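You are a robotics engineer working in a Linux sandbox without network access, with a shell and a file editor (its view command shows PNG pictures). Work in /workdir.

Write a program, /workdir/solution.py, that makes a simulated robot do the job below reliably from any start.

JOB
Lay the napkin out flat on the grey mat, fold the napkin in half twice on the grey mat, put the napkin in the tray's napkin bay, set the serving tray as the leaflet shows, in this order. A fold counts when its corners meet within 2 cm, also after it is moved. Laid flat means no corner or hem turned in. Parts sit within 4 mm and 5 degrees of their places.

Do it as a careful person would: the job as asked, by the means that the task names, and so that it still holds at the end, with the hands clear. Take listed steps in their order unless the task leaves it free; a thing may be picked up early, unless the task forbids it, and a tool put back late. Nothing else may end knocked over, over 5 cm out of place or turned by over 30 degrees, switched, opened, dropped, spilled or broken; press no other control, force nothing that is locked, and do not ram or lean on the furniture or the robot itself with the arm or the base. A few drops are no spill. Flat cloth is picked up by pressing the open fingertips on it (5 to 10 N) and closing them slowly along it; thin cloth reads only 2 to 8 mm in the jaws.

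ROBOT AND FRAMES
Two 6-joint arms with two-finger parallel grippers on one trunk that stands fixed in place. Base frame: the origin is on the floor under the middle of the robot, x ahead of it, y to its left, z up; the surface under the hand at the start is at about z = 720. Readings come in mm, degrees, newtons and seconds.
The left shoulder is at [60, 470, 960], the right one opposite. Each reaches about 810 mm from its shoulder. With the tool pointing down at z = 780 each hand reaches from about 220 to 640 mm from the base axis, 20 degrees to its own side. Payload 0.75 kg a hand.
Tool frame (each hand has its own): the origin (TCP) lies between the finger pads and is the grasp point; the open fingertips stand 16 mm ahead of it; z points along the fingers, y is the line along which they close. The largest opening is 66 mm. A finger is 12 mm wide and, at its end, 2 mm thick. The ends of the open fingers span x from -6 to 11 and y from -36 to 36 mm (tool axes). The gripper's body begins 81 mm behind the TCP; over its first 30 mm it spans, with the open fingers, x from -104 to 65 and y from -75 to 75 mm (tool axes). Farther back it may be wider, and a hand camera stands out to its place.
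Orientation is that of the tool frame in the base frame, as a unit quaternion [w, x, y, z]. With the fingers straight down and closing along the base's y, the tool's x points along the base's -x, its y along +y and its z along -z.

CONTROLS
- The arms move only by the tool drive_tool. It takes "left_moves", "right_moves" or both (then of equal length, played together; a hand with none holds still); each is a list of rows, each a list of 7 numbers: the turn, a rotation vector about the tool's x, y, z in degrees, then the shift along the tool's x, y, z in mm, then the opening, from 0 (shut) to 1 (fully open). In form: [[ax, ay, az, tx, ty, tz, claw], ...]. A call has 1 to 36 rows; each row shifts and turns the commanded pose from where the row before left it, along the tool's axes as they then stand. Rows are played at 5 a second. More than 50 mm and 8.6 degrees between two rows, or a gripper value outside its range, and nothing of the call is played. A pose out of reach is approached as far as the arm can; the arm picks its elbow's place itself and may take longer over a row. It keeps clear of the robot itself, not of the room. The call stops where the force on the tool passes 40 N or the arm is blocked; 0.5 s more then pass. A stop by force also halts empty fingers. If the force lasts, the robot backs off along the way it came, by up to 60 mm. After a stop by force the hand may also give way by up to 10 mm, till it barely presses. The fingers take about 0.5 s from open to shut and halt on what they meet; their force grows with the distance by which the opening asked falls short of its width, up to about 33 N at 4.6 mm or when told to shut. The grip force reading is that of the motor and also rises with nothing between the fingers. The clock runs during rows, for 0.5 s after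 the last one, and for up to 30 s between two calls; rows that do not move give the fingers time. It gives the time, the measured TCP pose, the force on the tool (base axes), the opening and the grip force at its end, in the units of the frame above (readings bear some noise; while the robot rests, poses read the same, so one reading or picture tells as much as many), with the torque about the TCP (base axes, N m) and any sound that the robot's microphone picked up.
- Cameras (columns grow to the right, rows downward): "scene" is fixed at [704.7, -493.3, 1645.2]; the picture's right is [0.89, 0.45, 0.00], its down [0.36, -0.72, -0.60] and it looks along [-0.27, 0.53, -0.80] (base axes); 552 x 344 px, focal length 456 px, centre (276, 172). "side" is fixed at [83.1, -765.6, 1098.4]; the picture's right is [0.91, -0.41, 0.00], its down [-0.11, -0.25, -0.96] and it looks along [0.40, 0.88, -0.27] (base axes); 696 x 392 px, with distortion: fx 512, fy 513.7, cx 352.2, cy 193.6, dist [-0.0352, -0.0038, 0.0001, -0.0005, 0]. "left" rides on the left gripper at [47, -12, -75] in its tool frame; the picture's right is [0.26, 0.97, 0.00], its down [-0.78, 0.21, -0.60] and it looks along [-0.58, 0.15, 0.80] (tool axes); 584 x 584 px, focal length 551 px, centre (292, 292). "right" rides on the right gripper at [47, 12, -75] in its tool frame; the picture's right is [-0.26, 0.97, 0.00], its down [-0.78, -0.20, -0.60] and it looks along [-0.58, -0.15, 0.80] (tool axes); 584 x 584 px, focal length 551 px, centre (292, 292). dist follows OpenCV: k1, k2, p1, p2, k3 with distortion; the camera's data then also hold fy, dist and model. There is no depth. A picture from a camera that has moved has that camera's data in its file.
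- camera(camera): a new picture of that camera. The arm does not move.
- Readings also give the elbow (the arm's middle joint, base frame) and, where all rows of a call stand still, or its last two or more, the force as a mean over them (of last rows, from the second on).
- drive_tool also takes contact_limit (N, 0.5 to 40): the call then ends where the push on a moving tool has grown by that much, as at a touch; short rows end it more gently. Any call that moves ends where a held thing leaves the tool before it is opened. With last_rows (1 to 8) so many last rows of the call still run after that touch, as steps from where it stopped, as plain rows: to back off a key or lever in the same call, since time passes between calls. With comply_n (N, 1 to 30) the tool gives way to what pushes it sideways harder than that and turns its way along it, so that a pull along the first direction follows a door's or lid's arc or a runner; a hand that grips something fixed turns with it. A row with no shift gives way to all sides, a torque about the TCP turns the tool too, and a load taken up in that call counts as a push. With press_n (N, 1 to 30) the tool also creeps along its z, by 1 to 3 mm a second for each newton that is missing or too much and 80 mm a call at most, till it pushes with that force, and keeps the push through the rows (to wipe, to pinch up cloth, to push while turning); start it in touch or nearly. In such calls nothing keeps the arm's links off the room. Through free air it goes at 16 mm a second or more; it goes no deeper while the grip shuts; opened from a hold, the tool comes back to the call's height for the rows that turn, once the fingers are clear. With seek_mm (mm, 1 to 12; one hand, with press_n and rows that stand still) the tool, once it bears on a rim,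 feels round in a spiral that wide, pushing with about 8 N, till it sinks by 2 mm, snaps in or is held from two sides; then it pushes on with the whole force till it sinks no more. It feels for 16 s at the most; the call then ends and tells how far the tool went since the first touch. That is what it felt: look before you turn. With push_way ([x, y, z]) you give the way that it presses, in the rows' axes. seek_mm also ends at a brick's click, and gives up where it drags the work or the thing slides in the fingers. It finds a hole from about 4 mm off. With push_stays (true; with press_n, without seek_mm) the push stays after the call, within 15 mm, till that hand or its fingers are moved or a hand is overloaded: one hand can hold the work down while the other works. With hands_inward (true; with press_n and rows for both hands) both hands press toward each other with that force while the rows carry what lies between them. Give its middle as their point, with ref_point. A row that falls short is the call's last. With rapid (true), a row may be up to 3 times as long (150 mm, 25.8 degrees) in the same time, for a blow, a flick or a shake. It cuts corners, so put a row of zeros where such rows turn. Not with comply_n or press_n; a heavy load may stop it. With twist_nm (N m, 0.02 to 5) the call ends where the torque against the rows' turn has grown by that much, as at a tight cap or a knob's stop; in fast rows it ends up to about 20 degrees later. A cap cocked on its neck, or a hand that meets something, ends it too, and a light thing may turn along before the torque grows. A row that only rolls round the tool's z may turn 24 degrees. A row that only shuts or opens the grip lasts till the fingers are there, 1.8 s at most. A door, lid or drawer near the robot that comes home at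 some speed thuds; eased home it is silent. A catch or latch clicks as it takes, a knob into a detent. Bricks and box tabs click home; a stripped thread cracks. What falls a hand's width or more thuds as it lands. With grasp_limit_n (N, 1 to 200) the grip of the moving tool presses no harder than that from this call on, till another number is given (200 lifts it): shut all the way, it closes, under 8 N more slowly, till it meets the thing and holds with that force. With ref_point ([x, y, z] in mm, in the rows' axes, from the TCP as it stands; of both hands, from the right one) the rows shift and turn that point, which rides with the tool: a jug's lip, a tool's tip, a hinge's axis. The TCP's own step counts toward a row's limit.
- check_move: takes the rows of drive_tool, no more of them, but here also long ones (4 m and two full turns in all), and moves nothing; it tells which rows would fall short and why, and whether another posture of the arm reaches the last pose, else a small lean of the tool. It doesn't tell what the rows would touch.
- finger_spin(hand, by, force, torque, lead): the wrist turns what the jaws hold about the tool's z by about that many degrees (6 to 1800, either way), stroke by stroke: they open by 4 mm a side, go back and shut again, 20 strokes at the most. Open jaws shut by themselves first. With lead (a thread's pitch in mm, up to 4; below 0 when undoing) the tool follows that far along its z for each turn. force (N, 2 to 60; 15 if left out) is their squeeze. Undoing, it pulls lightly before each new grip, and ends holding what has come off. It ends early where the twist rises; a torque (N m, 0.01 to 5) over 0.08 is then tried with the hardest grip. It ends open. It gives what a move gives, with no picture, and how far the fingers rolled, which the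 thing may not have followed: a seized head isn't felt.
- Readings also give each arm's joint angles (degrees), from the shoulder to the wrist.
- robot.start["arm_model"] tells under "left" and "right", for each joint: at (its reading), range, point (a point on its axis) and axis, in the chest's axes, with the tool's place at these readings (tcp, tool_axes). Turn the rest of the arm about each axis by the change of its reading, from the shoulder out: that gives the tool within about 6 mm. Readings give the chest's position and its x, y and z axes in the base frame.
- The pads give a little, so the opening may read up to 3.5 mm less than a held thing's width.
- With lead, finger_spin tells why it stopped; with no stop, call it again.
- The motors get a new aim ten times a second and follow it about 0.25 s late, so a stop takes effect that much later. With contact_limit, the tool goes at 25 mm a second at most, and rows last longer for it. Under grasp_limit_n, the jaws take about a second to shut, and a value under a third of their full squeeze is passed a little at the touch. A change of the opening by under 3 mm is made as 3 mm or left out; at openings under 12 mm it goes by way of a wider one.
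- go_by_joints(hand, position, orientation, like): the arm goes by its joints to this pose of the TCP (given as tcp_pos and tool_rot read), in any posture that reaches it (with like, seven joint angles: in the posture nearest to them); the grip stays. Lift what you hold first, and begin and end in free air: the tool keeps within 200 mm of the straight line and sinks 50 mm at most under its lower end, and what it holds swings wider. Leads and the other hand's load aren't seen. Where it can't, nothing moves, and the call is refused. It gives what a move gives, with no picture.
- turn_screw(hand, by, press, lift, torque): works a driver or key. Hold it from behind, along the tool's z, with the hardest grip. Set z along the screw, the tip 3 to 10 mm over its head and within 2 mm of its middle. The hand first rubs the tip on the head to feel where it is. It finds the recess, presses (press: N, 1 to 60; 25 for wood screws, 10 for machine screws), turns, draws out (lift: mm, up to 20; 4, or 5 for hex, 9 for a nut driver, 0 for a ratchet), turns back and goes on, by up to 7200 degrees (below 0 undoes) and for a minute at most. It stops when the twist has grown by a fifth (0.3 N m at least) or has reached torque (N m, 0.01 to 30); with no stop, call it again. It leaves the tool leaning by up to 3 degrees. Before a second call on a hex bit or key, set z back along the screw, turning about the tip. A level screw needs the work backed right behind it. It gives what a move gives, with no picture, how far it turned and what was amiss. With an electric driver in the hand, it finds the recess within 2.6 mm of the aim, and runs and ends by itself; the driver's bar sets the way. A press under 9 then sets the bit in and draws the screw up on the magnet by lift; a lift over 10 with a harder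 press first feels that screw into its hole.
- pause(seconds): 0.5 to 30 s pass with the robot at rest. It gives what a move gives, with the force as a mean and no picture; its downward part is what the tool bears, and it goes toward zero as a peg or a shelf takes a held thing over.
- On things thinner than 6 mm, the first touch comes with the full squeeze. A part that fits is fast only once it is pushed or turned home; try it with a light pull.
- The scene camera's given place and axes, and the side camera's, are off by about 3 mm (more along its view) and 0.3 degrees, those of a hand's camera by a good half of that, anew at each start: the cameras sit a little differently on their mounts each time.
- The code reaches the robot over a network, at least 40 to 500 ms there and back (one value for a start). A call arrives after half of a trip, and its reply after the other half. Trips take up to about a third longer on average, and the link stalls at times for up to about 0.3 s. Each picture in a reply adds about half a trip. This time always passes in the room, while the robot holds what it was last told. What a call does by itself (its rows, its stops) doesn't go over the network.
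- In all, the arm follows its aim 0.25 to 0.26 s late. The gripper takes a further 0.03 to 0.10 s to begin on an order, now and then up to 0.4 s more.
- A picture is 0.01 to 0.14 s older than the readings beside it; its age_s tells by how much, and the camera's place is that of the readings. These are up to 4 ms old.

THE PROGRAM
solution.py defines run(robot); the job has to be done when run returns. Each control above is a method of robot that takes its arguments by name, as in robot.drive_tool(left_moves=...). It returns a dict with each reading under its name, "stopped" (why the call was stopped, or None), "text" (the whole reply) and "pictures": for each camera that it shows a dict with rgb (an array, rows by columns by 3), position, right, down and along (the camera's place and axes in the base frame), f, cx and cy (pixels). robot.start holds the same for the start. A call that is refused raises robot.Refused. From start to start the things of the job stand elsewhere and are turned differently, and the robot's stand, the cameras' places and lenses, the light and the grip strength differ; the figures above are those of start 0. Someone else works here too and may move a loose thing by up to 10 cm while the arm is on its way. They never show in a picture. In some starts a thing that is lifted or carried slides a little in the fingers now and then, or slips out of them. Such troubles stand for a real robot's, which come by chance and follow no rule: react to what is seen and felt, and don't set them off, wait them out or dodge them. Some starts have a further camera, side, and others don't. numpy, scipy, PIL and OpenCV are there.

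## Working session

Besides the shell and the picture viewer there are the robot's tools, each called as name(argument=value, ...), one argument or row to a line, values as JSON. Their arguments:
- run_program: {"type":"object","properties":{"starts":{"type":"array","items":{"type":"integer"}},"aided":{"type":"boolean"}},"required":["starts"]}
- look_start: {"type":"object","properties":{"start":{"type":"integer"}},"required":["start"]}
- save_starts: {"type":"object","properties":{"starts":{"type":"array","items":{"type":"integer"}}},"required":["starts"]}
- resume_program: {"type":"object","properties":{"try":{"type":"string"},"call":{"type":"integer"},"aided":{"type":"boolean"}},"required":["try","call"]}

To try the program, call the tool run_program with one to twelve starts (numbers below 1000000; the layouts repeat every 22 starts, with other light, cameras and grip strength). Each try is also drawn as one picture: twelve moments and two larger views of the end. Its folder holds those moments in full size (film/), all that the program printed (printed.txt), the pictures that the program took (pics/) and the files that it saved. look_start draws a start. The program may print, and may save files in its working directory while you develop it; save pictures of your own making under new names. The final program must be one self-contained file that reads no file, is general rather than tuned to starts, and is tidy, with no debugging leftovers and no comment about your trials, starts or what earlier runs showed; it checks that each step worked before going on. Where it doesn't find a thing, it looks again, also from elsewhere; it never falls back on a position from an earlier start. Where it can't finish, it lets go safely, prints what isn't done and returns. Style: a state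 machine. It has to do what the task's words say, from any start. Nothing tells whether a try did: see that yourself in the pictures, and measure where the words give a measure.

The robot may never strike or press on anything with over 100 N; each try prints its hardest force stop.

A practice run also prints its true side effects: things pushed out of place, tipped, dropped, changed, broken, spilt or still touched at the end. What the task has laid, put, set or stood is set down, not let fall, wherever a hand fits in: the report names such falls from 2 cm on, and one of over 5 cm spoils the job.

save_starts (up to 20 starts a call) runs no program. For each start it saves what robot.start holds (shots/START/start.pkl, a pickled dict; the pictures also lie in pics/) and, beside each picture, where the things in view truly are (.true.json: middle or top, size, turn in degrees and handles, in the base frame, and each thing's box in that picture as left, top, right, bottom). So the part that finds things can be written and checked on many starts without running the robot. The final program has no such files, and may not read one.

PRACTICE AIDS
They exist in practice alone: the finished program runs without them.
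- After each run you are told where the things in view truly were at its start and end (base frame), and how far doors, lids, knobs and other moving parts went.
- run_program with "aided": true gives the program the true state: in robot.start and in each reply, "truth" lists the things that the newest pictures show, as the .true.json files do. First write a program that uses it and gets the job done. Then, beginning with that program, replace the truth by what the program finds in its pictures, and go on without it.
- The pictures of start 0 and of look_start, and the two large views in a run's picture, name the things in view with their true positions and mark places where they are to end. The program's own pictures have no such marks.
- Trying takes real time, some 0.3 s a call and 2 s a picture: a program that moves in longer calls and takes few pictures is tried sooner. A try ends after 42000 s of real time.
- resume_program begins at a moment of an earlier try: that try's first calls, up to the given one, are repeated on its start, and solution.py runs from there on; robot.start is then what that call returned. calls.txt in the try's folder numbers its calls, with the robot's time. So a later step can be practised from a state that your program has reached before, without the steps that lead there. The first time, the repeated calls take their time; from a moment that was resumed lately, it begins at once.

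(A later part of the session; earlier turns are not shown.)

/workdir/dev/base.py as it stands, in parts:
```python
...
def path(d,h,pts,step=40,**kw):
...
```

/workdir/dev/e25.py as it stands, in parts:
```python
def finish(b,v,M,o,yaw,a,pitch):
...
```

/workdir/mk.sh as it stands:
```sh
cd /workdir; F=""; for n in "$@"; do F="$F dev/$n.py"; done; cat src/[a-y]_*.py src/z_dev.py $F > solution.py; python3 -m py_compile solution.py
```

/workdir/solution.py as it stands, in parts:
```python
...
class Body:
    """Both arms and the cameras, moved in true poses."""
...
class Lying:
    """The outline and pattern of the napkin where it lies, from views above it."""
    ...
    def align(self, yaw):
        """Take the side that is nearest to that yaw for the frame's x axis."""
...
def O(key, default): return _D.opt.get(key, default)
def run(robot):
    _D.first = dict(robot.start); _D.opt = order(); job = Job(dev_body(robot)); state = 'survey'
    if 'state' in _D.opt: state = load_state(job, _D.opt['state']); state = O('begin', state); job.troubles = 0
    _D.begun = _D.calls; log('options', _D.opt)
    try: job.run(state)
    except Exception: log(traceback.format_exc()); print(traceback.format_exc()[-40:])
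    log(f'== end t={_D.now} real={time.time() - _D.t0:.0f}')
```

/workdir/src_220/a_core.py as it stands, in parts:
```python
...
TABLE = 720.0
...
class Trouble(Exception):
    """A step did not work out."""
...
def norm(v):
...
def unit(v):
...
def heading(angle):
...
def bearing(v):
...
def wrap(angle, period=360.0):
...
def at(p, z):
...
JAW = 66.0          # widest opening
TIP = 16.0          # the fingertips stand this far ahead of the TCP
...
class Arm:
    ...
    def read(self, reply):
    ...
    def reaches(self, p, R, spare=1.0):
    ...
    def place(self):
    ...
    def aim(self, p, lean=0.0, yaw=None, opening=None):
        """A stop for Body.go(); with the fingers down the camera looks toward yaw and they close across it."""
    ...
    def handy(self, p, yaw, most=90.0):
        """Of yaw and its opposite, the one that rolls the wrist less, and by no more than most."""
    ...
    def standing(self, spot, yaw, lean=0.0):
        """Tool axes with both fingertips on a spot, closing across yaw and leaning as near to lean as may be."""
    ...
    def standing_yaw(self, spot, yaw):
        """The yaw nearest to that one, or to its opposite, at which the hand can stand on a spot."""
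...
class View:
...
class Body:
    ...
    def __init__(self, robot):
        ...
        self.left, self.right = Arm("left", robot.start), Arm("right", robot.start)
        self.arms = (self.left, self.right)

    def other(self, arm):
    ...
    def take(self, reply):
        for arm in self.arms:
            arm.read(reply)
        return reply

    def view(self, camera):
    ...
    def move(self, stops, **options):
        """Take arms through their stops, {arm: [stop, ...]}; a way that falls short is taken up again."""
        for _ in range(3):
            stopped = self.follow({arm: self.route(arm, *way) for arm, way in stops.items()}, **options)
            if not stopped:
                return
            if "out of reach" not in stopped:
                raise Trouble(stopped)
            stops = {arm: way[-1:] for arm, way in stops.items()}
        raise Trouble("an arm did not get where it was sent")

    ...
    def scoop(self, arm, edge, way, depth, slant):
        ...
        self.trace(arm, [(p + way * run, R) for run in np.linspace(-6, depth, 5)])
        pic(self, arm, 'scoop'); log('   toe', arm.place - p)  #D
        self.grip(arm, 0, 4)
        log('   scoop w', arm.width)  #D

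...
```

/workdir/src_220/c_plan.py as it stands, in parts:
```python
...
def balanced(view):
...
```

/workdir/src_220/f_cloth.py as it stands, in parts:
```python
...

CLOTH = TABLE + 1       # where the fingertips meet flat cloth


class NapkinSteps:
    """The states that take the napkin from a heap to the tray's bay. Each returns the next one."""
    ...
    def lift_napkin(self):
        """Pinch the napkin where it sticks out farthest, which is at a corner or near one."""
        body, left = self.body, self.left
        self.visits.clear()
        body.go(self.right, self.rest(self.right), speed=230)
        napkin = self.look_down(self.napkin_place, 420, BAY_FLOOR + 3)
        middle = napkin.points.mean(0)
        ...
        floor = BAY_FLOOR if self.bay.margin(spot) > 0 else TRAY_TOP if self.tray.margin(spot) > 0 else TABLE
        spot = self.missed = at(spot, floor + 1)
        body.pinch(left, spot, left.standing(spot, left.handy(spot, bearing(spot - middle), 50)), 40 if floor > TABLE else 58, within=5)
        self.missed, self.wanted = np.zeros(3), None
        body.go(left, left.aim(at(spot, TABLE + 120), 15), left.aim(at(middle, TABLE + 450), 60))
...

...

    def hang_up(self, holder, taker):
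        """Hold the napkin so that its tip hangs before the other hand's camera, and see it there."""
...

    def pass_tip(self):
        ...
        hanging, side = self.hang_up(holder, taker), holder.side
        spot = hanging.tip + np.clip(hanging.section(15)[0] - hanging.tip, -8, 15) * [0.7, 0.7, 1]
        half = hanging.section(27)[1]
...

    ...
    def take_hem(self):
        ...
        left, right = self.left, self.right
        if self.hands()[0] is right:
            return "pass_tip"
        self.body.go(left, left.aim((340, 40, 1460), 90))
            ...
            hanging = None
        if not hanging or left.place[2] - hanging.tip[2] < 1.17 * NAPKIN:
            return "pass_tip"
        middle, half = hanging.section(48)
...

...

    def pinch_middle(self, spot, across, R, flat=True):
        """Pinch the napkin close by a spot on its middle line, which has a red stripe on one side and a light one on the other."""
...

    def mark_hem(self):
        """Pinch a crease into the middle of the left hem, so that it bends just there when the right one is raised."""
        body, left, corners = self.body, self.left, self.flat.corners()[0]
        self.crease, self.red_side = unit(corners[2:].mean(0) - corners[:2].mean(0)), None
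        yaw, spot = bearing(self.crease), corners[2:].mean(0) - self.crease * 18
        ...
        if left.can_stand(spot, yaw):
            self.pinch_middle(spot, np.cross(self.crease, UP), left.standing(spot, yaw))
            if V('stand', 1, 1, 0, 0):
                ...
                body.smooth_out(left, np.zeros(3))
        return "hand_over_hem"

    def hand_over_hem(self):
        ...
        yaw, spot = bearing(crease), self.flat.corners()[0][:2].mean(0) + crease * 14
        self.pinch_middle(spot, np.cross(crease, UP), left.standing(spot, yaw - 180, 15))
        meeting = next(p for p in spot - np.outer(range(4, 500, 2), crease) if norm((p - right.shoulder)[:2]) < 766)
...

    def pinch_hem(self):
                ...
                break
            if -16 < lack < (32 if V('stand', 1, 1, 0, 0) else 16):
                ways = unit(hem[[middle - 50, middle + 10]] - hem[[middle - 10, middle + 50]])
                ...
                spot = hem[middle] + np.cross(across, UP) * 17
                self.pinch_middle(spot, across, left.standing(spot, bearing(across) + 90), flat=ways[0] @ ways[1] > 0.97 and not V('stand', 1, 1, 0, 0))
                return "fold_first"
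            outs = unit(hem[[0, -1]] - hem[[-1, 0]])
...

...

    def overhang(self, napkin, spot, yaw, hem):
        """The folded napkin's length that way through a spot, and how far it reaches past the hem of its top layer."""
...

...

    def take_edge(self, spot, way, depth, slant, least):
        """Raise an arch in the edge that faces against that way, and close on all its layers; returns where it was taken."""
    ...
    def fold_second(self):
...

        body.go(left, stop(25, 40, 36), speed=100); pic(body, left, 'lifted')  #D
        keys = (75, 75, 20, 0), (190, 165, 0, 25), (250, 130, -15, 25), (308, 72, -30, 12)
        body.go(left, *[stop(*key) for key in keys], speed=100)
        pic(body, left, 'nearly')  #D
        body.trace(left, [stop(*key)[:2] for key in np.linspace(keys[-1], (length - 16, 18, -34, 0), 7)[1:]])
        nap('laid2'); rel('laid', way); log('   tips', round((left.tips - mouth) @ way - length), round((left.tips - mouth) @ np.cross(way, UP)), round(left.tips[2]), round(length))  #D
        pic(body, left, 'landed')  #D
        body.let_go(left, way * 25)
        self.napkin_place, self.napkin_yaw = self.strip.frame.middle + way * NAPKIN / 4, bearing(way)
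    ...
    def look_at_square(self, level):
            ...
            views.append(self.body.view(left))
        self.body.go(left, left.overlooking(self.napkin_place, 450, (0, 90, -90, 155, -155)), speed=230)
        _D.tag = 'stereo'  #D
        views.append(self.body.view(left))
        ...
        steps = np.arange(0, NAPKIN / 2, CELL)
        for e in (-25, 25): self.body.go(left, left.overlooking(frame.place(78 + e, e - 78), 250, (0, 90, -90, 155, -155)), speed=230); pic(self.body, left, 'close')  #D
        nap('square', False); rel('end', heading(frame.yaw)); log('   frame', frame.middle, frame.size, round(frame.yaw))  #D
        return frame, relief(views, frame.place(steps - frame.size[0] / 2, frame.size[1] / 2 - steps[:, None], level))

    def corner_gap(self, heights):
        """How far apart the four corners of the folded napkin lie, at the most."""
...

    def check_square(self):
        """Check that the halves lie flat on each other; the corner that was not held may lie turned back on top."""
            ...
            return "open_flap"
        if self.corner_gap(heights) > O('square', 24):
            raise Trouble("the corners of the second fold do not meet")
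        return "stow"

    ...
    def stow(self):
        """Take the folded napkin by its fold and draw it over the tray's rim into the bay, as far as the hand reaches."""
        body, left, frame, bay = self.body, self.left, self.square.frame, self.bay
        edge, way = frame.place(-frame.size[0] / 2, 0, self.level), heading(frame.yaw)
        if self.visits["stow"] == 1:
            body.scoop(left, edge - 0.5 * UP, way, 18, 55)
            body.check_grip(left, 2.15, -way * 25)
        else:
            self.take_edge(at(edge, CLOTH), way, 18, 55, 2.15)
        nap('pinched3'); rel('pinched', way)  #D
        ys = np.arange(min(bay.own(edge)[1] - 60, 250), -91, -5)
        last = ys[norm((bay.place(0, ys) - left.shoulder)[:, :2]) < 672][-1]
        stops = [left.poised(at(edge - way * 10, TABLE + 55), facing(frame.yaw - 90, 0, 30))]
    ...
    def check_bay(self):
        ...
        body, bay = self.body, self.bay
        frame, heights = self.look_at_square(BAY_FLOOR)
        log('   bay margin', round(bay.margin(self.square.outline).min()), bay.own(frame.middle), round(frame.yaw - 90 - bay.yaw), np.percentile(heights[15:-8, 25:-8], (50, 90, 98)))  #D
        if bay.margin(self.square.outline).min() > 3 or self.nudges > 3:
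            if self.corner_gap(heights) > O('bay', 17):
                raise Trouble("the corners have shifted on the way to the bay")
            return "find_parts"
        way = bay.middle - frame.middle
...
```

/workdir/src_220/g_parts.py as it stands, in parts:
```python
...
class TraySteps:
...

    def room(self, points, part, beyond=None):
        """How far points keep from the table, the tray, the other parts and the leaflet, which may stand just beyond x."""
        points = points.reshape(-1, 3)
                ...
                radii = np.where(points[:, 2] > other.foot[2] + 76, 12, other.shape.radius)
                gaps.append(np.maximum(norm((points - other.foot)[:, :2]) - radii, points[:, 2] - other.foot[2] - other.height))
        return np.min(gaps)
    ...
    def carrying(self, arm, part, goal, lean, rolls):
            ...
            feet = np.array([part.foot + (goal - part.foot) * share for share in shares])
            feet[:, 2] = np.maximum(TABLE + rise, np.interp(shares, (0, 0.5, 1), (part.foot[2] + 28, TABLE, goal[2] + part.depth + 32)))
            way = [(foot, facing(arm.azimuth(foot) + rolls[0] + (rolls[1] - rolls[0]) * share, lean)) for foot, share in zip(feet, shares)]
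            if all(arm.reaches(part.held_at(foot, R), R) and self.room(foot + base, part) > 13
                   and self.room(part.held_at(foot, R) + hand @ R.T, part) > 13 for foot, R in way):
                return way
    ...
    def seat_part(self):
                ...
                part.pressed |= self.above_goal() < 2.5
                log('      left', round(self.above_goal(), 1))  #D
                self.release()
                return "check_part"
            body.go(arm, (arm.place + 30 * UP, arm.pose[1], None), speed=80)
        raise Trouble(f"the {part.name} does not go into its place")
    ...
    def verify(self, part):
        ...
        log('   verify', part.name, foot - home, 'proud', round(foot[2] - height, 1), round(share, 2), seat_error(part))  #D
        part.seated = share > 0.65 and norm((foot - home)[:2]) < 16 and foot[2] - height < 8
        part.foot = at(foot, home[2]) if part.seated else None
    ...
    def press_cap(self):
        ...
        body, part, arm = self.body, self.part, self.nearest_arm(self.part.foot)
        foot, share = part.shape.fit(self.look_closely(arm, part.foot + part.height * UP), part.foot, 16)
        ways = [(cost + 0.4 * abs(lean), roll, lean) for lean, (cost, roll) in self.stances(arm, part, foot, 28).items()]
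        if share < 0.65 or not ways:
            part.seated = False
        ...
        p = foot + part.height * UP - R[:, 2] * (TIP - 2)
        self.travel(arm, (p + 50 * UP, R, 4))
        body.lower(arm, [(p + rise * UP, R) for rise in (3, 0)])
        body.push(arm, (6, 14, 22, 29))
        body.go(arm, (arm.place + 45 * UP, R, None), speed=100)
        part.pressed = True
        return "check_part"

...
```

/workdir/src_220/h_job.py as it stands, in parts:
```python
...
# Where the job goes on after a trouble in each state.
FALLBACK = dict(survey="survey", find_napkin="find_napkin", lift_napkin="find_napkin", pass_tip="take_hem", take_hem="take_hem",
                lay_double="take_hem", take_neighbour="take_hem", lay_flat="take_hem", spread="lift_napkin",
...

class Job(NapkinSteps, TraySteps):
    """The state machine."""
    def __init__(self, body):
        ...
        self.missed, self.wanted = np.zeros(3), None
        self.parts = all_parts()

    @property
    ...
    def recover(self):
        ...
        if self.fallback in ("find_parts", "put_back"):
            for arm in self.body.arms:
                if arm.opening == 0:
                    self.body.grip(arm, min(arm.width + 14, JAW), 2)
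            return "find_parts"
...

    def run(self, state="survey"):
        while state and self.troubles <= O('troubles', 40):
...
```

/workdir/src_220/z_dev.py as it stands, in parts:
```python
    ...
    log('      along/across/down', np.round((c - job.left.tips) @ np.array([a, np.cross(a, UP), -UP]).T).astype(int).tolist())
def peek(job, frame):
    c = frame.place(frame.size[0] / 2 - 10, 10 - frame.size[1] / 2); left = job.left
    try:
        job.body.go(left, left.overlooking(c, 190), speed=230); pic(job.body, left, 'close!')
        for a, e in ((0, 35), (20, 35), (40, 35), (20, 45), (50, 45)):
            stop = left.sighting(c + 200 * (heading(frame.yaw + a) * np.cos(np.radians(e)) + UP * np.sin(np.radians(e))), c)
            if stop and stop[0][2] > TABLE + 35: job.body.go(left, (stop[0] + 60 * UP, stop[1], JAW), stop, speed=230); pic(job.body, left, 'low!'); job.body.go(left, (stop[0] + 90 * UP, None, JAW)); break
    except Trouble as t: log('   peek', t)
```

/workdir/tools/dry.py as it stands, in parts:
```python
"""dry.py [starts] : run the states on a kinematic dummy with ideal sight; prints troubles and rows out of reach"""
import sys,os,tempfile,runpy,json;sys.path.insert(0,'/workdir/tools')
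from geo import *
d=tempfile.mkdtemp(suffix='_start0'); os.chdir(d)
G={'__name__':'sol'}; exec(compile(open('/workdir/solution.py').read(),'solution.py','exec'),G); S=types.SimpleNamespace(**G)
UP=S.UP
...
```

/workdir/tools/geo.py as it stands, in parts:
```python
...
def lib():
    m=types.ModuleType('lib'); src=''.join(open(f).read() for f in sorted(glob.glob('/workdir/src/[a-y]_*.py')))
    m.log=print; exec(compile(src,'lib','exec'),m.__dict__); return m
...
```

```bash
cd /workdir; cat > /tmp/e1.py <<'E'
import sys;sys.path.insert(0,'/workdir/tools'); from ed import *
# ---- core
sub(A,'''            if "out of reach" not in stopped:
                raise Trouble(stopped)''','''            for arm in stops:
                if f"({arm.name} hand): the held thing left" in stopped:
                    self.grip(arm, max(arm.width, 24))
            if "out of reach" not in stopped:
                raise Trouble(stopped)''')
sub(A,'''        self.arms = (self.left, self.right)
''','''        self.arms, self.time = (self.left, self.right), robot.start["time"]
''')
sub(A,'''            arm.read(reply)
        return reply''','''            arm.read(reply)
        self.time = reply["time"]
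        return reply''')
sub(A,'''        pic(self, arm, 'scoop'); log('   toe', arm.place - p)  #D
''','''        for _ in range(3):
            if (arm.place - p) @ way > depth - 6:
                break
            log('   stalled', arm.place - p)  #D
            self.trace(arm, [(at(p + way * depth, min(arm.place[2] + 0.5, p[2] + 2)), R)])
        pic(self, arm, 'scoop'); log('   toe', arm.place - p)  #D
''')
# ---- sight
s=open('/workdir/src/'+D).read()
s+='''

class Layers:
    """The folded napkin's corner that lies ahead in its frame and to that side, seen from close above.

    The top layer's corner is found by its checks; reds tells which of its two hems run along red stripes.
    """

    def __init__(self, view, napkin, side, reds):
        frame, red, steps, fits = napkin.frame, redness(balanced(view)), np.arange(-110.0, 30), []
        wave = np.clip(3 * np.cos((np.arange(-44, -1) + 2.5) / CHECK * 2 * np.pi), -1, 1)
        rows, columns = (0.5 + wave * (0.5 if is_red else -0.5) for is_red in reds)
        pattern = (0.07 * np.add.outer(rows, columns) + 0.09 * np.outer(rows, columns)).astype(np.float32)
        for yaw in frame.yaw + np.arange(-10, 11, 2):
            points = Frame(frame.place(*frame.size / 2 * [1, side]), yaw, frame.size).place(steps[:, None], side * steps, napkin.level)
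            image = np.nan_to_num(view.shows(red, points))
            scores = cv2.matchTemplate(image[40:118, 40:118], pattern, cv2.TM_CCOEFF_NORMED)
            cell = np.unravel_index(np.argmax(scores + 0.002 * np.indices(scores.shape).sum(0)), scores.shape)
            fits.append((scores[cell], np.add(cell, 84), image, points))
        self.fit, (row, column), image, points = max(fits, key=lambda fit: fit[0])
        pink = cv2.morphologyEx((image > 0.028).astype(np.uint8), cv2.MORPH_OPEN, np.ones((2, 2)))
        ends = [np.percentile((lanes * np.arange(len(steps))).max(1), 80) for lanes in (pink.T[column - 40:column], pink[row - 40:row])]
        self.corner, self.bare = points[row, column], np.maximum(np.subtract(ends, (row, column)) - 1, 0)
'''
open('/workdir/src/'+D,'w').write(s)
# ---- cloth
sub(F,'''left.standing(spot, left.handy(spot, bearing(spot - middle), 50)), 40 if floor > TABLE else 58, within=5)''','''left.standing(spot, yaw), 40 if floor > TABLE else 58, within=5)''')
sub(F,'''        spot = self.missed = at(spot, floor + 1)
''','''        spot = self.missed = at(spot, floor + 1)
        yaw = left.standing_yaw(spot, left.handy(spot, bearing(spot - middle), 50))
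''')
between(F,'    def hang_up(self, holder, taker):','        spot = hanging.tip + np.clip','''    def hang_up(self):
        """Hold the napkin so that its tip hangs before the other hand's camera, and see it there."""
        holder, taker = self.hands()
        high = np.array([320.0, 130.0 * holder.side, 1400.0 if holder is self.left else 1560.0])
        self.body.move({holder: [holder.aim(high, 80)], taker: [self.rest(taker)]})
        for _ in range(2):
            try:
                self.hanging = self.look_round(taker, holder.place, 1100, 340)
                rise = min(1100 - self.hanging.tip[2], 1570 - high[2])
                if abs(rise) < 50 and self.hanging.sure:
                    return "pass_tip"
            except Trouble:
                rise = -150
            high = high + rise * UP
            self.body.go(holder, holder.aim(high, 80))
        self.hanging = self.look_round(taker, holder.place, 1110, 340)
        return "pass_tip"

    def pass_tip(self):
        """Take the hanging napkin's lowest tip, a corner, with the free hand, and let it hang from that."""
        body, (holder, taker) = self.body, self.hands()
        hanging, side = self.hanging, holder.side
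''')
sub(F,'''        if self.hands()[0] is right:
            return "pass_tip"''','''        if self.hands()[0] is right:
            return "hang_up"''')
sub(F,'''1.17 * NAPKIN:
            return "pass_tip"''','''1.17 * NAPKIN:
            return "hang_up"''')
between(F,'    def pinch_middle(','    def mark_hem(','''    def pinch_middle(self, spot, R, opening, probes):
        """Pinch the napkin close by a spot on its middle line, which has a red stripe on one side and a light one on the other.

        The stripes are read at each probe: a way toward the far hem, a distance along it and the length of cloth up to there.
        """
        body, left = self.body, self.left
        body.go(left, (spot - R[:, 2] * TIP + 50 * UP, R, JAW), speed=180)
        _D.tag = 'line!'  #D
        view, red = body.view(left), CHECK / 4 if self.red_hems["far"] else -CHECK / 4
        offs = [wrap(red_stripe(view, spot + way * run + UP, way) + length - red, CHECK) for way, run, length in probes]
        log('   line off', *np.round(offs, 1))  #D
        shift = 2.5 + (np.mean(offs) if np.ptp(offs) < 12 else 0)
        body.pinch(left, spot + unit(sum(way for way, _, _ in probes)) * shift, R, opening, within=1.5)
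        nap('pinched'); pic(body, left, 'gathered')  #D

''')
sub(F,'''        self.crease, self.red_side = unit(corners[2:].mean(0) - corners[:2].mean(0)), None''','''        self.crease = unit(corners[2:].mean(0) - corners[:2].mean(0))''')
between(F,'''            self.pinch_middle(spot, np.cross(self.crease, UP)''','''        return "hand_over_hem"''','''            self.pinch_middle(spot, left.standing(spot, yaw), 36, [(heading(yaw - 90), 0, 0)])
            body.let_go(left)
''')
sub(F,'''self.pinch_middle(spot, np.cross(crease, UP), left.standing(spot, yaw - 180, 15))''','''self.pinch_middle(spot, left.standing(spot, yaw - 180, 15), 40, [(heading(yaw - 90), 0, 0)])''')
sub(F,'''(32 if V('stand', 1, 1, 0, 0) else 16)''','32')
between(F,'''                self.pinch_middle(spot, across, left''','''                return "fold_first"''','''                probes = [(way, side * 32, side * (35 + lack / 2)) for way, side in zip(ways, (1, -1))]
                self.pinch_middle(spot, left.standing(spot, bearing(across) + 90), 34, probes)
''')
between(F,'    def overhang(','    def take_edge(','''    def look_at_layers(self, napkin, side, hems):
        left, frame = self.left, napkin.frame
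        self.body.go(left, left.overlooking(frame.place(*(frame.size / 2 - 15) * [1, side]), 250, ANY_ROLL), speed=230)
        _D.tag = 'close'  #D
        return Layers(self.body.view(left), napkin, side, [self.red_hems[hem] for hem in hems])

    def check_gap(self, gap, spare=0.0):
        """The corners must meet with a margin for what is not seen; the margin is given up as time runs on."""
        if gap > O(_D.state, np.interp(self.body.time, (PATIENCE / 2, PATIENCE), (17, 24)) + spare):
            raise Trouble(f"the corners of the fold lie {gap:.0f} mm apart")

    def check_strip(self):
        """Check that the corners meet at both ends of the strip."""
        frame, self.strip_ends = self.strip.frame, {}
        rel('strip', heading(frame.yaw + 90))  #D
        for hem, side in (("right", -1), ("left", 1)):
            layers = self.look_at_layers(self.strip, side, ("far", hem))
            width = self.strip.extent(frame.place(*(frame.size / 2 - 56) * [1, side]), frame.yaw)[0]
            if width + 0.5 * layers.bare[0] < 174 and self.visits["check_strip"] < 4:
                # The crease has flopped back onto the strip.
                log('   flopped', hem, round(width))  #D
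                self.body.wipe(self.left, frame.place(frame.size[0] / 2 + 180 - 2 * width, side * 160, CLOTH), -heading(frame.yaw), 25)
                return "settle_strip"
            across = layers.bare[0] if layers.bare[0] > 3 else -max(2 * width - NAPKIN, 2 * (178 - width), 0)
            self.strip_ends[hem] = layers.corner, np.array([layers.bare[1], across])
            log('   strip', hem, round(width), layers.bare, round(layers.fit, 2))  #D
            if side > 0: peek(self, frame)  #D
            self.check_gap(np.hypot(layers.bare[1], max(abs(across), 2 * width - NAPKIN)))
        return "take_end"

''')
sub(F,'''        body.go(left, stop(25, 40, 36), speed=100); pic(body, left, 'lifted')  #D
        keys = (75, 75, 20, 0), (190, 165, 0, 25), (250, 130, -15, 25), (308, 72, -30, 12)
''','''        body.go(left, stop(25, 40, 36), speed=100)
        pic(body, left, 'lifted'); log('   lifted w', left.width)  #D
        if left.width < 1.65 and self.visits["fold_second"] < 3:
            body.go(left, stop(14, 16, 45), speed=80)
            body.let_go(left, -way * 25)
            raise Trouble("only one layer of the strip was taken")
        keys = (75, 75, 20, 0), (190, 165, 0, 25), (260, 141, -15, 25), (311, 87, -30, 12)
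''')
sub(F,'''(length - 16, 18, -34, 0), 7)''','''(length - 16, 18, -34, 0), 6)''')
sub(F,'''(0, 90, -90, 155, -155)), speed=230)
        _D.tag = 'stereo'  #D''','''ANY_ROLL), speed=230)
        _D.tag = 'stereo'  #D''')
sub(F,'''where the fingertips meet flat cloth
''','''where the fingertips meet flat cloth
ANY_ROLL = (0, 90, -90, 155, -155)
PATIENCE = 4800.0       # after so many seconds the napkin is not taken up anew
''')
between(F,'''        for e in (-25, 25): self.body.go''','''        nap('square', False)''','')
between(F,'    def corner_gap(','    def check_square(','''    def corner_gap(self, fresh=False):
        """How far apart the four corners lie: what shows beyond the top one, and what the fresh fold has hidden under it."""
        frame, layers = self.square.frame, self.look_at_layers(self.square, -1, ("right", "near"))
        if fresh:
            (_, right), (corner, left) = self.strip_ends["right"], self.strip_ends["left"]
            beyond = (frame.own(layers.corner) - frame.own(corner)) * [1, -1]
            self.hidden = np.maximum(np.maximum(right, np.where(layers.bare > 5, 0, beyond) - np.minimum(left, 0)), 0)
            log('   beyond', beyond, 'right', right, 'left', left)  #D
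        sizes = np.array([self.square.extent(frame.place(*(frame.size / 2 - 48) * [1, -1]), frame.yaw - way)[0] for way in (0, 90)])
        gap = norm(np.maximum(layers.bare + self.hidden, 2 * (sizes - 189))) + 200 * max(0.86 - layers.fit, 0)
        log('   GAP', round(gap), 'true', max(gaps()) if _D.truth else '', 'bare', layers.bare, 'hid', self.hidden, 'sizes', np.round(sizes), 'fit', round(layers.fit, 2))  #D
        return gap

''')
sub(F,'''        if self.corner_gap(heights) > O('square', 24):
            raise Trouble("the corners of the second fold do not meet")
        return "stow"''','''        self.check_gap(self.corner_gap(fresh=not self.visits["stow"]), spare=5)
        return "stow"''')
between(F,'''        body, left, frame, bay = self.body, self.left, self.square.frame, self.bay''','''        nap('pinched3')''','''        if self.visits["stow"] == 1:
            self.see_tray()
            self.park(self.right)
        body, left, frame, bay = self.body, self.left, self.square.frame, self.bay
        edge, way = frame.place(-frame.size[0] / 2, 0, self.level), heading(frame.yaw)
        body.scoop(left, edge - 0.5 * UP, way, 18, 55)
        body.check_grip(left, 2.15, -way * 25)
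''')
sub(F,'''            if self.corner_gap(heights) > O('bay', 17):
                raise Trouble("the corners have shifted on the way to the bay")
            return "find_parts"''','''            self.check_gap(self.corner_gap())
            self.stowed = True
            return "find_parts"''')
sub(F,'''        frame, heights = self.look_at_square(BAY_FLOOR)''','''        frame, _ = self.look_at_square(BAY_FLOOR)''')
sub(F,''', np.percentile(heights[15:-8, 25:-8], (50, 90, 98)))''',')')
# ---- tray
sub(G,'''            if all(arm.reaches(part.held_at(foot, R), R) and self.room(foot + base, part) > 13
                   and self.room(part.held_at(foot, R) + hand @ R.T, part) > 13 for foot, R in way):''','''            swept = np.linspace(feet[:-1], feet[1:], 4)[..., None, :] + base
            if self.room(swept, part, sag=12) > 13 and all(
                    arm.reaches(part.held_at(foot, R), R) and self.room(part.held_at(foot, R) + hand @ R.T, part) > 13 for foot, R in way):''')
sub(G,'''    def room(self, points, part, beyond=None):
        """How far points keep from the table, the tray, the other parts and the leaflet, which may stand just beyond x."""''','''    def room(self, points, part, beyond=None, sag=0.0):
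        """How far points keep from the table, the tray, the other parts, even if they sag, and a leaflet just beyond x."""''')
sub(G,'''points[:, 2] - other.foot[2] - other.height))''','''points[:, 2] - sag - other.foot[2] - other.height))''')
sub(G,'''            feet[:, 2] = np.maximum(TABLE + rise, np.interp(shares, (0, 0.5, 1), (part.foot[2] + 28, TABLE, goal[2] + part.depth + 32)))''','''            ramps = [end[2] + over - 0.6 * np.maximum(norm((feet - end)[:, :2]) - 55, 0) for end, over in ((part.foot, 28), (goal, part.depth + 32))]
            feet[:, 2] = np.maximum(TABLE + rise, np.maximum(*ramps))''')
sub(G,'''                log('      left', round(self.above_goal(), 1))  #D
''','''                log('      left', round(self.above_goal(), 1))  #D
                if part.is_cap and self.above_goal() < -12:
                    raise Trouble(f"the {part.name} went down beside its place")
''')
sub(G,'''part.seated = share > 0.65 and''','''part.seated = share > (0.87 if part.shape is LID else 0.65) and''')
sub(G,'''        self.travel(arm, (p + 50 * UP, R, 4))''','''        self.travel(arm, (p - R[:, 2] * 45, R, 4))''')
sub(G,'''        body.go(arm, (arm.place + 45 * UP, R, None), speed=100)
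        part.pressed = True
''','''        body.go(arm, (p - R[:, 2] * 45, R, None), speed=100)
''')
sub(G,'''        foot, share = part.shape.fit(self.look_closely(arm, part.foot + part.height * UP), part.foot, 16)
''','''        foot, share = part.shape.fit(self.look_closely(arm, part.foot + part.height * UP), part.foot, 16)
        part.pressed = True
''')
sub(G,'''        for arm in self.body.arms:
            self.park(arm)
        return None''','''        return "finish"''')
# ---- job
between(H,'FALLBACK = dict(','class Job','''FALLBACK = dict(survey="survey", find_napkin="find_napkin", lift_napkin="find_napkin", hang_up="find_napkin",
                pass_tip="take_hem", take_hem="take_hem", lay_double="take_hem", take_neighbour="take_hem", lay_flat="take_hem",
                spread="lift_napkin", mark_hem="spread", hand_over_hem="spread", pinch_hem="spread", fold_first="spread",
                settle_strip="lift_napkin", check_strip="lift_napkin", take_end="settle_strip", fold_second="settle_strip",
                check_square="lift_napkin", open_flap="check_square", stow="check_square", check_bay="lift_napkin",
                find_parts="find_parts", choose_way="find_parts", aim_at_seat="find_parts", take_part="find_parts",
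                carry_part="put_back", seat_part="put_back", stand_part="put_back", put_back="find_parts",
                check_part="find_parts", press_cap="find_parts", check_tray="find_parts")
# How often these states are tried, and what comes then.
TRIES = dict(hang_up=(8, "lift_napkin"), take_hem=(12, "lift_napkin"), spread=(3, "lift_napkin"), settle_strip=(7, "lift_napkin"),
             check_square=(7, "lift_napkin"), survey=(4, "finish"), find_napkin=(4, "finish"), find_parts=(10, "finish"))
MOST_TROUBLES = 90


''')
sub(H,'''        self.parts = all_parts()
''','''        self.stowed, self.parts = False, all_parts()
''')
between(H,'''    def run(self, state="survey"):''',None,'''    def finish(self):
        """Take the hands clear and tell what is not done."""
        for arm in self.body.arms:
            with suppress(Trouble, self.body.robot.Refused):
                if arm.holds:
                    self.free_hands()
                self.park(arm)
        if not self.stowed:
            print("Not done: the napkin does not lie folded in its bay.")
        for part in self.parts:
            if not part.seated:
                print(f"Not done: the {part.name} is not in its place.")

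    def run(self, state="survey"):
        while state != "finish" and self.troubles < MOST_TROUBLES:
            _D.state = state; _D.tag = ''; save_state(self, state); log(f'== {state} t={_D.now} real={time.time() - _D.t0:.0f}')  #D
            if state == O('until', None) and _D.calls > _D.begun: return  #D
            self.visits[state] += 1
            most, then = TRIES.get(state, (np.inf, None))
            if self.visits[state] > most:
                log('!!', state, 'too often')  #D
                self.troubles, self.fallback, state = self.troubles + 1, then, "recover"
            try:
                state = getattr(self, state)()
            except (Trouble, self.body.robot.Refused, ValueError, IndexError) as trouble:
                # The last two come of a picture in which too little of what is sought shows.
                if not isinstance(trouble, Trouble): log(traceback.format_exc())  #D
                if not _D.truth: print(f"{self.body.time:.0f} s, {state}: {trouble}")
                log('!!', state, trouble)  #D
                self.troubles, self.fallback, state = self.troubles + 1, FALLBACK.get(state, self.fallback), "recover"
        self.finish()
''')
sub(F,'''        body, left = self.body, self.left
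        self.visits.clear()''','''        body, left = self.body, self.left
        if body.time > PATIENCE:
            return "finish"
        self.visits.clear()''')
between(Z,'def peek(',None,'''def peek(job, frame):
    c = frame.place(12 - frame.size[0] / 2, frame.size[1] / 2 - 10); left = job.left
    try:
        for a, e in ((150, 35), (165, 35), (150, 45), (165, 45), (180, 45), (165, 55), (180, 60)):
            stop = left.sighting(c + 170 * (heading(frame.yaw + a) * np.cos(np.radians(e)) + UP * np.sin(np.radians(e))), c)
            if stop and stop[0][2] > TABLE + 35:
                job.body.go(left, (stop[0] + 60 * UP, stop[1], JAW), stop, speed=230); pic(job.body, left, 'low!'); job.body.go(left, (stop[0] + 90 * UP, None, JAW)); log('   peek', a, e); break
    except Trouble as t: log('   peek', t)
''')
E
python3 /tmp/e1.py && sh mk.sh main; sed -n 60,200p tools/dry.py
```

```text
        c=S.at(self.right.tips,720)+S.heading(rng.uniform(105,125))*rng.uniform(180,310); w=S.bearing(self.right.tips-c); f=F(c+S.heading(w+45)*140,w,(198,198))
    elif st=='spread':
        self.n=getattr(self,'n',0)+1; f=F(self.napkin_place+j,(-17 if self.n==1 else -7)+y,(N,N))
    elif st=='pinch_hem': f=F(S.at(self.right.tips,720)+self.crease*(N/2-20),S.bearing(self.crease)-90,(N,N))
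    elif st=='settle_strip':
        self.m=getattr(self,'m',0)+1; f=F(self.napkin_place+j,self.napkin_yaw+y*(self.m>1),(N/2,N))
    elif st=='turn_strip': f=F(self.napkin_place+j,self.napkin_yaw+y,(N/2,N))
    elif st=='fold_second': f=F(S.at(self.right.tips,720)+self.crease*40,S.bearing(self.crease),(N/2,N))
    else: f=F(self.napkin_place+j,self.napkin_yaw+y,(N/2,N/2))
    lying(f); return look(self,spot,*a,**k)
J.look_down=look_down
close=J.look_at_square
def look_closely(self,level):
    lying(S.Frame(self.napkin_place,self.napkin_yaw,(186,186))); H=np.full((93,93),2.)
    if S._D.state=='check_square' and not self.flaps: H[:76,30:50]=15
    G['relief']=lambda *a:H; return close(self,level)
J.look_at_square=look_closely; G['arch_mouth']=lambda v,spot,way:spot; G['red_stripe']=lambda *a:7.4
if __name__=='__main__':
  for no in eval(sys.argv[1]):
    Hang.L=[300,300] if no%2 else []; T=truth(no); r=Fake(no); S._D.opt={'troubles':0,**(json.loads(sys.argv[2]) if len(sys.argv)>2 else {})}; job=J(S.dev_body(r)); S._D.begun=0; print('start',no)
    t=T['serving tray']; job.tray=S.Frame(t['centre'],t['yaw']+90,S.TRAY_SIZE); job.mat=S.Frame(T['grey mat'].get('top') or T['grey mat']['centre'],0,S.MAT_SIZE); job.napkin_place=job.tray.place(-30,0)
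    job.run(S._D.opt.get('begin','lift_napkin')); print('    time',round(r.st['time']))
```

```bash
cd /workdir; sed -i 's/if not _D.truth: print(f"{self.body.time/print(f"{self.body.time/' src/h_job.py
python3 - <<'E'
s=open('/workdir/tools/dry.py').read()
s=s.replace("if __name__=='__main__':","G['Layers']=lambda v,n,side,reds:types.SimpleNamespace(fit=1.0,bare=np.zeros(2),corner=n.frame.place(*n.frame.size/2*[1,side])); G['find_tray']=lambda v:job.tray\nif __name__=='__main__':")
s=s.replace("    job.run(S._D","    G['MOST_TROUBLES']=1; job.run(S._D")
open('/workdir/tools/dry.py','w').write(s)
E
cat > tools/clean.py <<'E'
"""clean.py [out]: the self-contained program"""
import glob,re,sys
s=''.join(open(f).read() for f in sorted(glob.glob('/workdir/src/[a-y]_*.py')))
s=''.join(l for l in s.splitlines(True) if not l.rstrip().endswith('#D'))
while (m:=re.search(r'\bO\([^,]+, ',s)):
    d,i=1,m.end()
    while d: d+={'(':1,')':-1}.get(s[i],0); i+=1
    s=s[:m.start()]+s[m.end():i-1]+s[i:]
s=s.replace('def run(self, state="survey"):\n','def run(self):\n        state = "survey"\n').rstrip()+'\n\n\ndef run(robot):\n    Job(Body(robot)).run()\n'
assert not re.search(r'\b(_D|log|pic|nap|rel|V|peek|show)[(.]',s.replace('np.log(','')),re.search(r'.*\b(_D|log|pic|nap|rel|V|peek|show)[(.].*',s.replace('np.log(',''))
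compile(s,'s','exec'); open(sys.argv[1] if len(sys.argv)>1 else '/workdir/solution.py','w').write(s); print(len(s.splitlines()),'lines')
E
python3 tools/clean.py /tmp/clean.py; sh mk.sh main; cd tools; time python3 dry.py "[3,10]" '{"until":"find_parts","check_strip":99,"check_square":99,"check_bay":99}' &
cd /workdir/tools; cat > ce.py <<'E'
import sys;sys.path.insert(0,'/workdir/tools')
from cl import *
import warnings;warnings.simplefilter('ignore')
S=lib();D=data();K=sorted(k for k in D if str(k[0]) in sys.argv[1]);out=[]
for k in K:
    e=D[k];c=e['c']
    if np.ptp(c,axis=0).max()>45: continue
    V=[mkview(S,pickle.load(open(f,'rb'))) for f in e['files']];lv=725+6*(e['state']=='check_bay');N=S.Lying(V[:4]+V[3:4]*3,lv);f=N.align(e['napkin_yaw'])
    o=(f.own(c)-f.own(c[3]))*[1,-1];L=S.Layers(V[-1],N,-1,[e['red_hems'][h] for h in('right','near')])
    out.append(f"{o[:,0].max():.0f},{o[:,1].max():.0f}>{L.bare[0]:.0f},{L.bare[1]:.0f} q{L.fit*100:.0f}")
print(' | '.join(out))
E
python3 ce.py 220; wait
```

```text
start 3
    take_end body low left 740 [447.6 165.9 735.3]
    stow body low left 741 [474.  346.5 754.8]
    time 677
start 10
227 s, take_neighbour: no neighbouring corner lies bare
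    take_neighbour body low right 736 [446.8 125.5 780. ]
Not done: the napkin does not lie folded in its bay.
Not done: the salt pot is not in its place.
Not done: the oregano pot is not in its place.
Not done: the pepper pot is not in its place.
Not done: the oil cruet is not in its place.
Not done: the blue lid is not in its place.
Not done: the green lid is not in its place.
Not done: the black lid is not in its place.
Not done: the yellow stopper is not in its place.
    time 242
32,2>0,13 q67 | 35,-0>0,14 q67 | 12,3>13,5 q87 | 11,4>12,5 q88 | 10,3>11,4 q88 | 16,-0>16,0 q91 | 30,-0>0,25 q85 | 10,3>8,4 q90 | 0,5>1,6 q98 | 4,5>3,5 q97 | 13,15>12,14 q95 | 13,16>11,15 q96 | 0,2>1,3 q82 | 0,8>0,7 q97 | 1,5>1,5 q97 | 1,5>0,3 q97 | 1,5>1,3 q88 | 1,10>4,10 q97 | 3,5>4,5 q98 | 3,5>3,5 q97 | 4,4>4,1 q91 | 5,1>4,0 q96 | 4,1>3,0 q96 | 32,-0>27,4 q68 | 6,7>6,4 q94 | 6,6>5,2 q95 | 7,4>4,0 q95 | 30,-0>27,0 q84 | 32,-0>29,2 q87 | 34,-0>27,4 q64 | 4,16>1,17 q71 | 1,22>2,22 q89 | 4,13>4,16 q87 | 3,13>2,14 q93 | 17,10>15,11 q87 | 16,8>16,9 q93Traceback (most recent call last):
  File "/workdir/tools/clean.py", line 10, in <module>
    assert not re.search(r'\b(_D|log|pic|nap|rel|V|peek|show)[(.]',s.replace('np.log(','')),re.search(r'.*\b(_D|log|pic|nap|rel|V|peek|show)[(.].*',s.replace('np.log(',''))
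           ^^^^^^^^^^^^^^^^^^^^^^^^^^^^^^^^^^^^^^^^^^^^^^^^^^^^^^^^^^^^^^^^^^^^^^^^^^^^^^^^
AssertionError: <re.Match object; span=(58763, 58880), match='        """Where the nearest views that have all >

real	0m14.884s
user	0m14.571s
sys	0m0.373s
```

```bash
cd /workdir; sed -i 's/(_D|log|pic|nap|rel|V|peek|show)\[(.\]/(_D\\.|(log|pic|nap|rel|V|peek|show)\\()/g' tools/clean.py; python3 tools/clean.py /tmp/clean.py; echo '{"all":{"real":2800,"until":"find_parts","check_bay":0,"check_square":30,"check_strip":20},"queue":[]}' > plan.json; sh mk.sh main
```

```text
2333 lines
```

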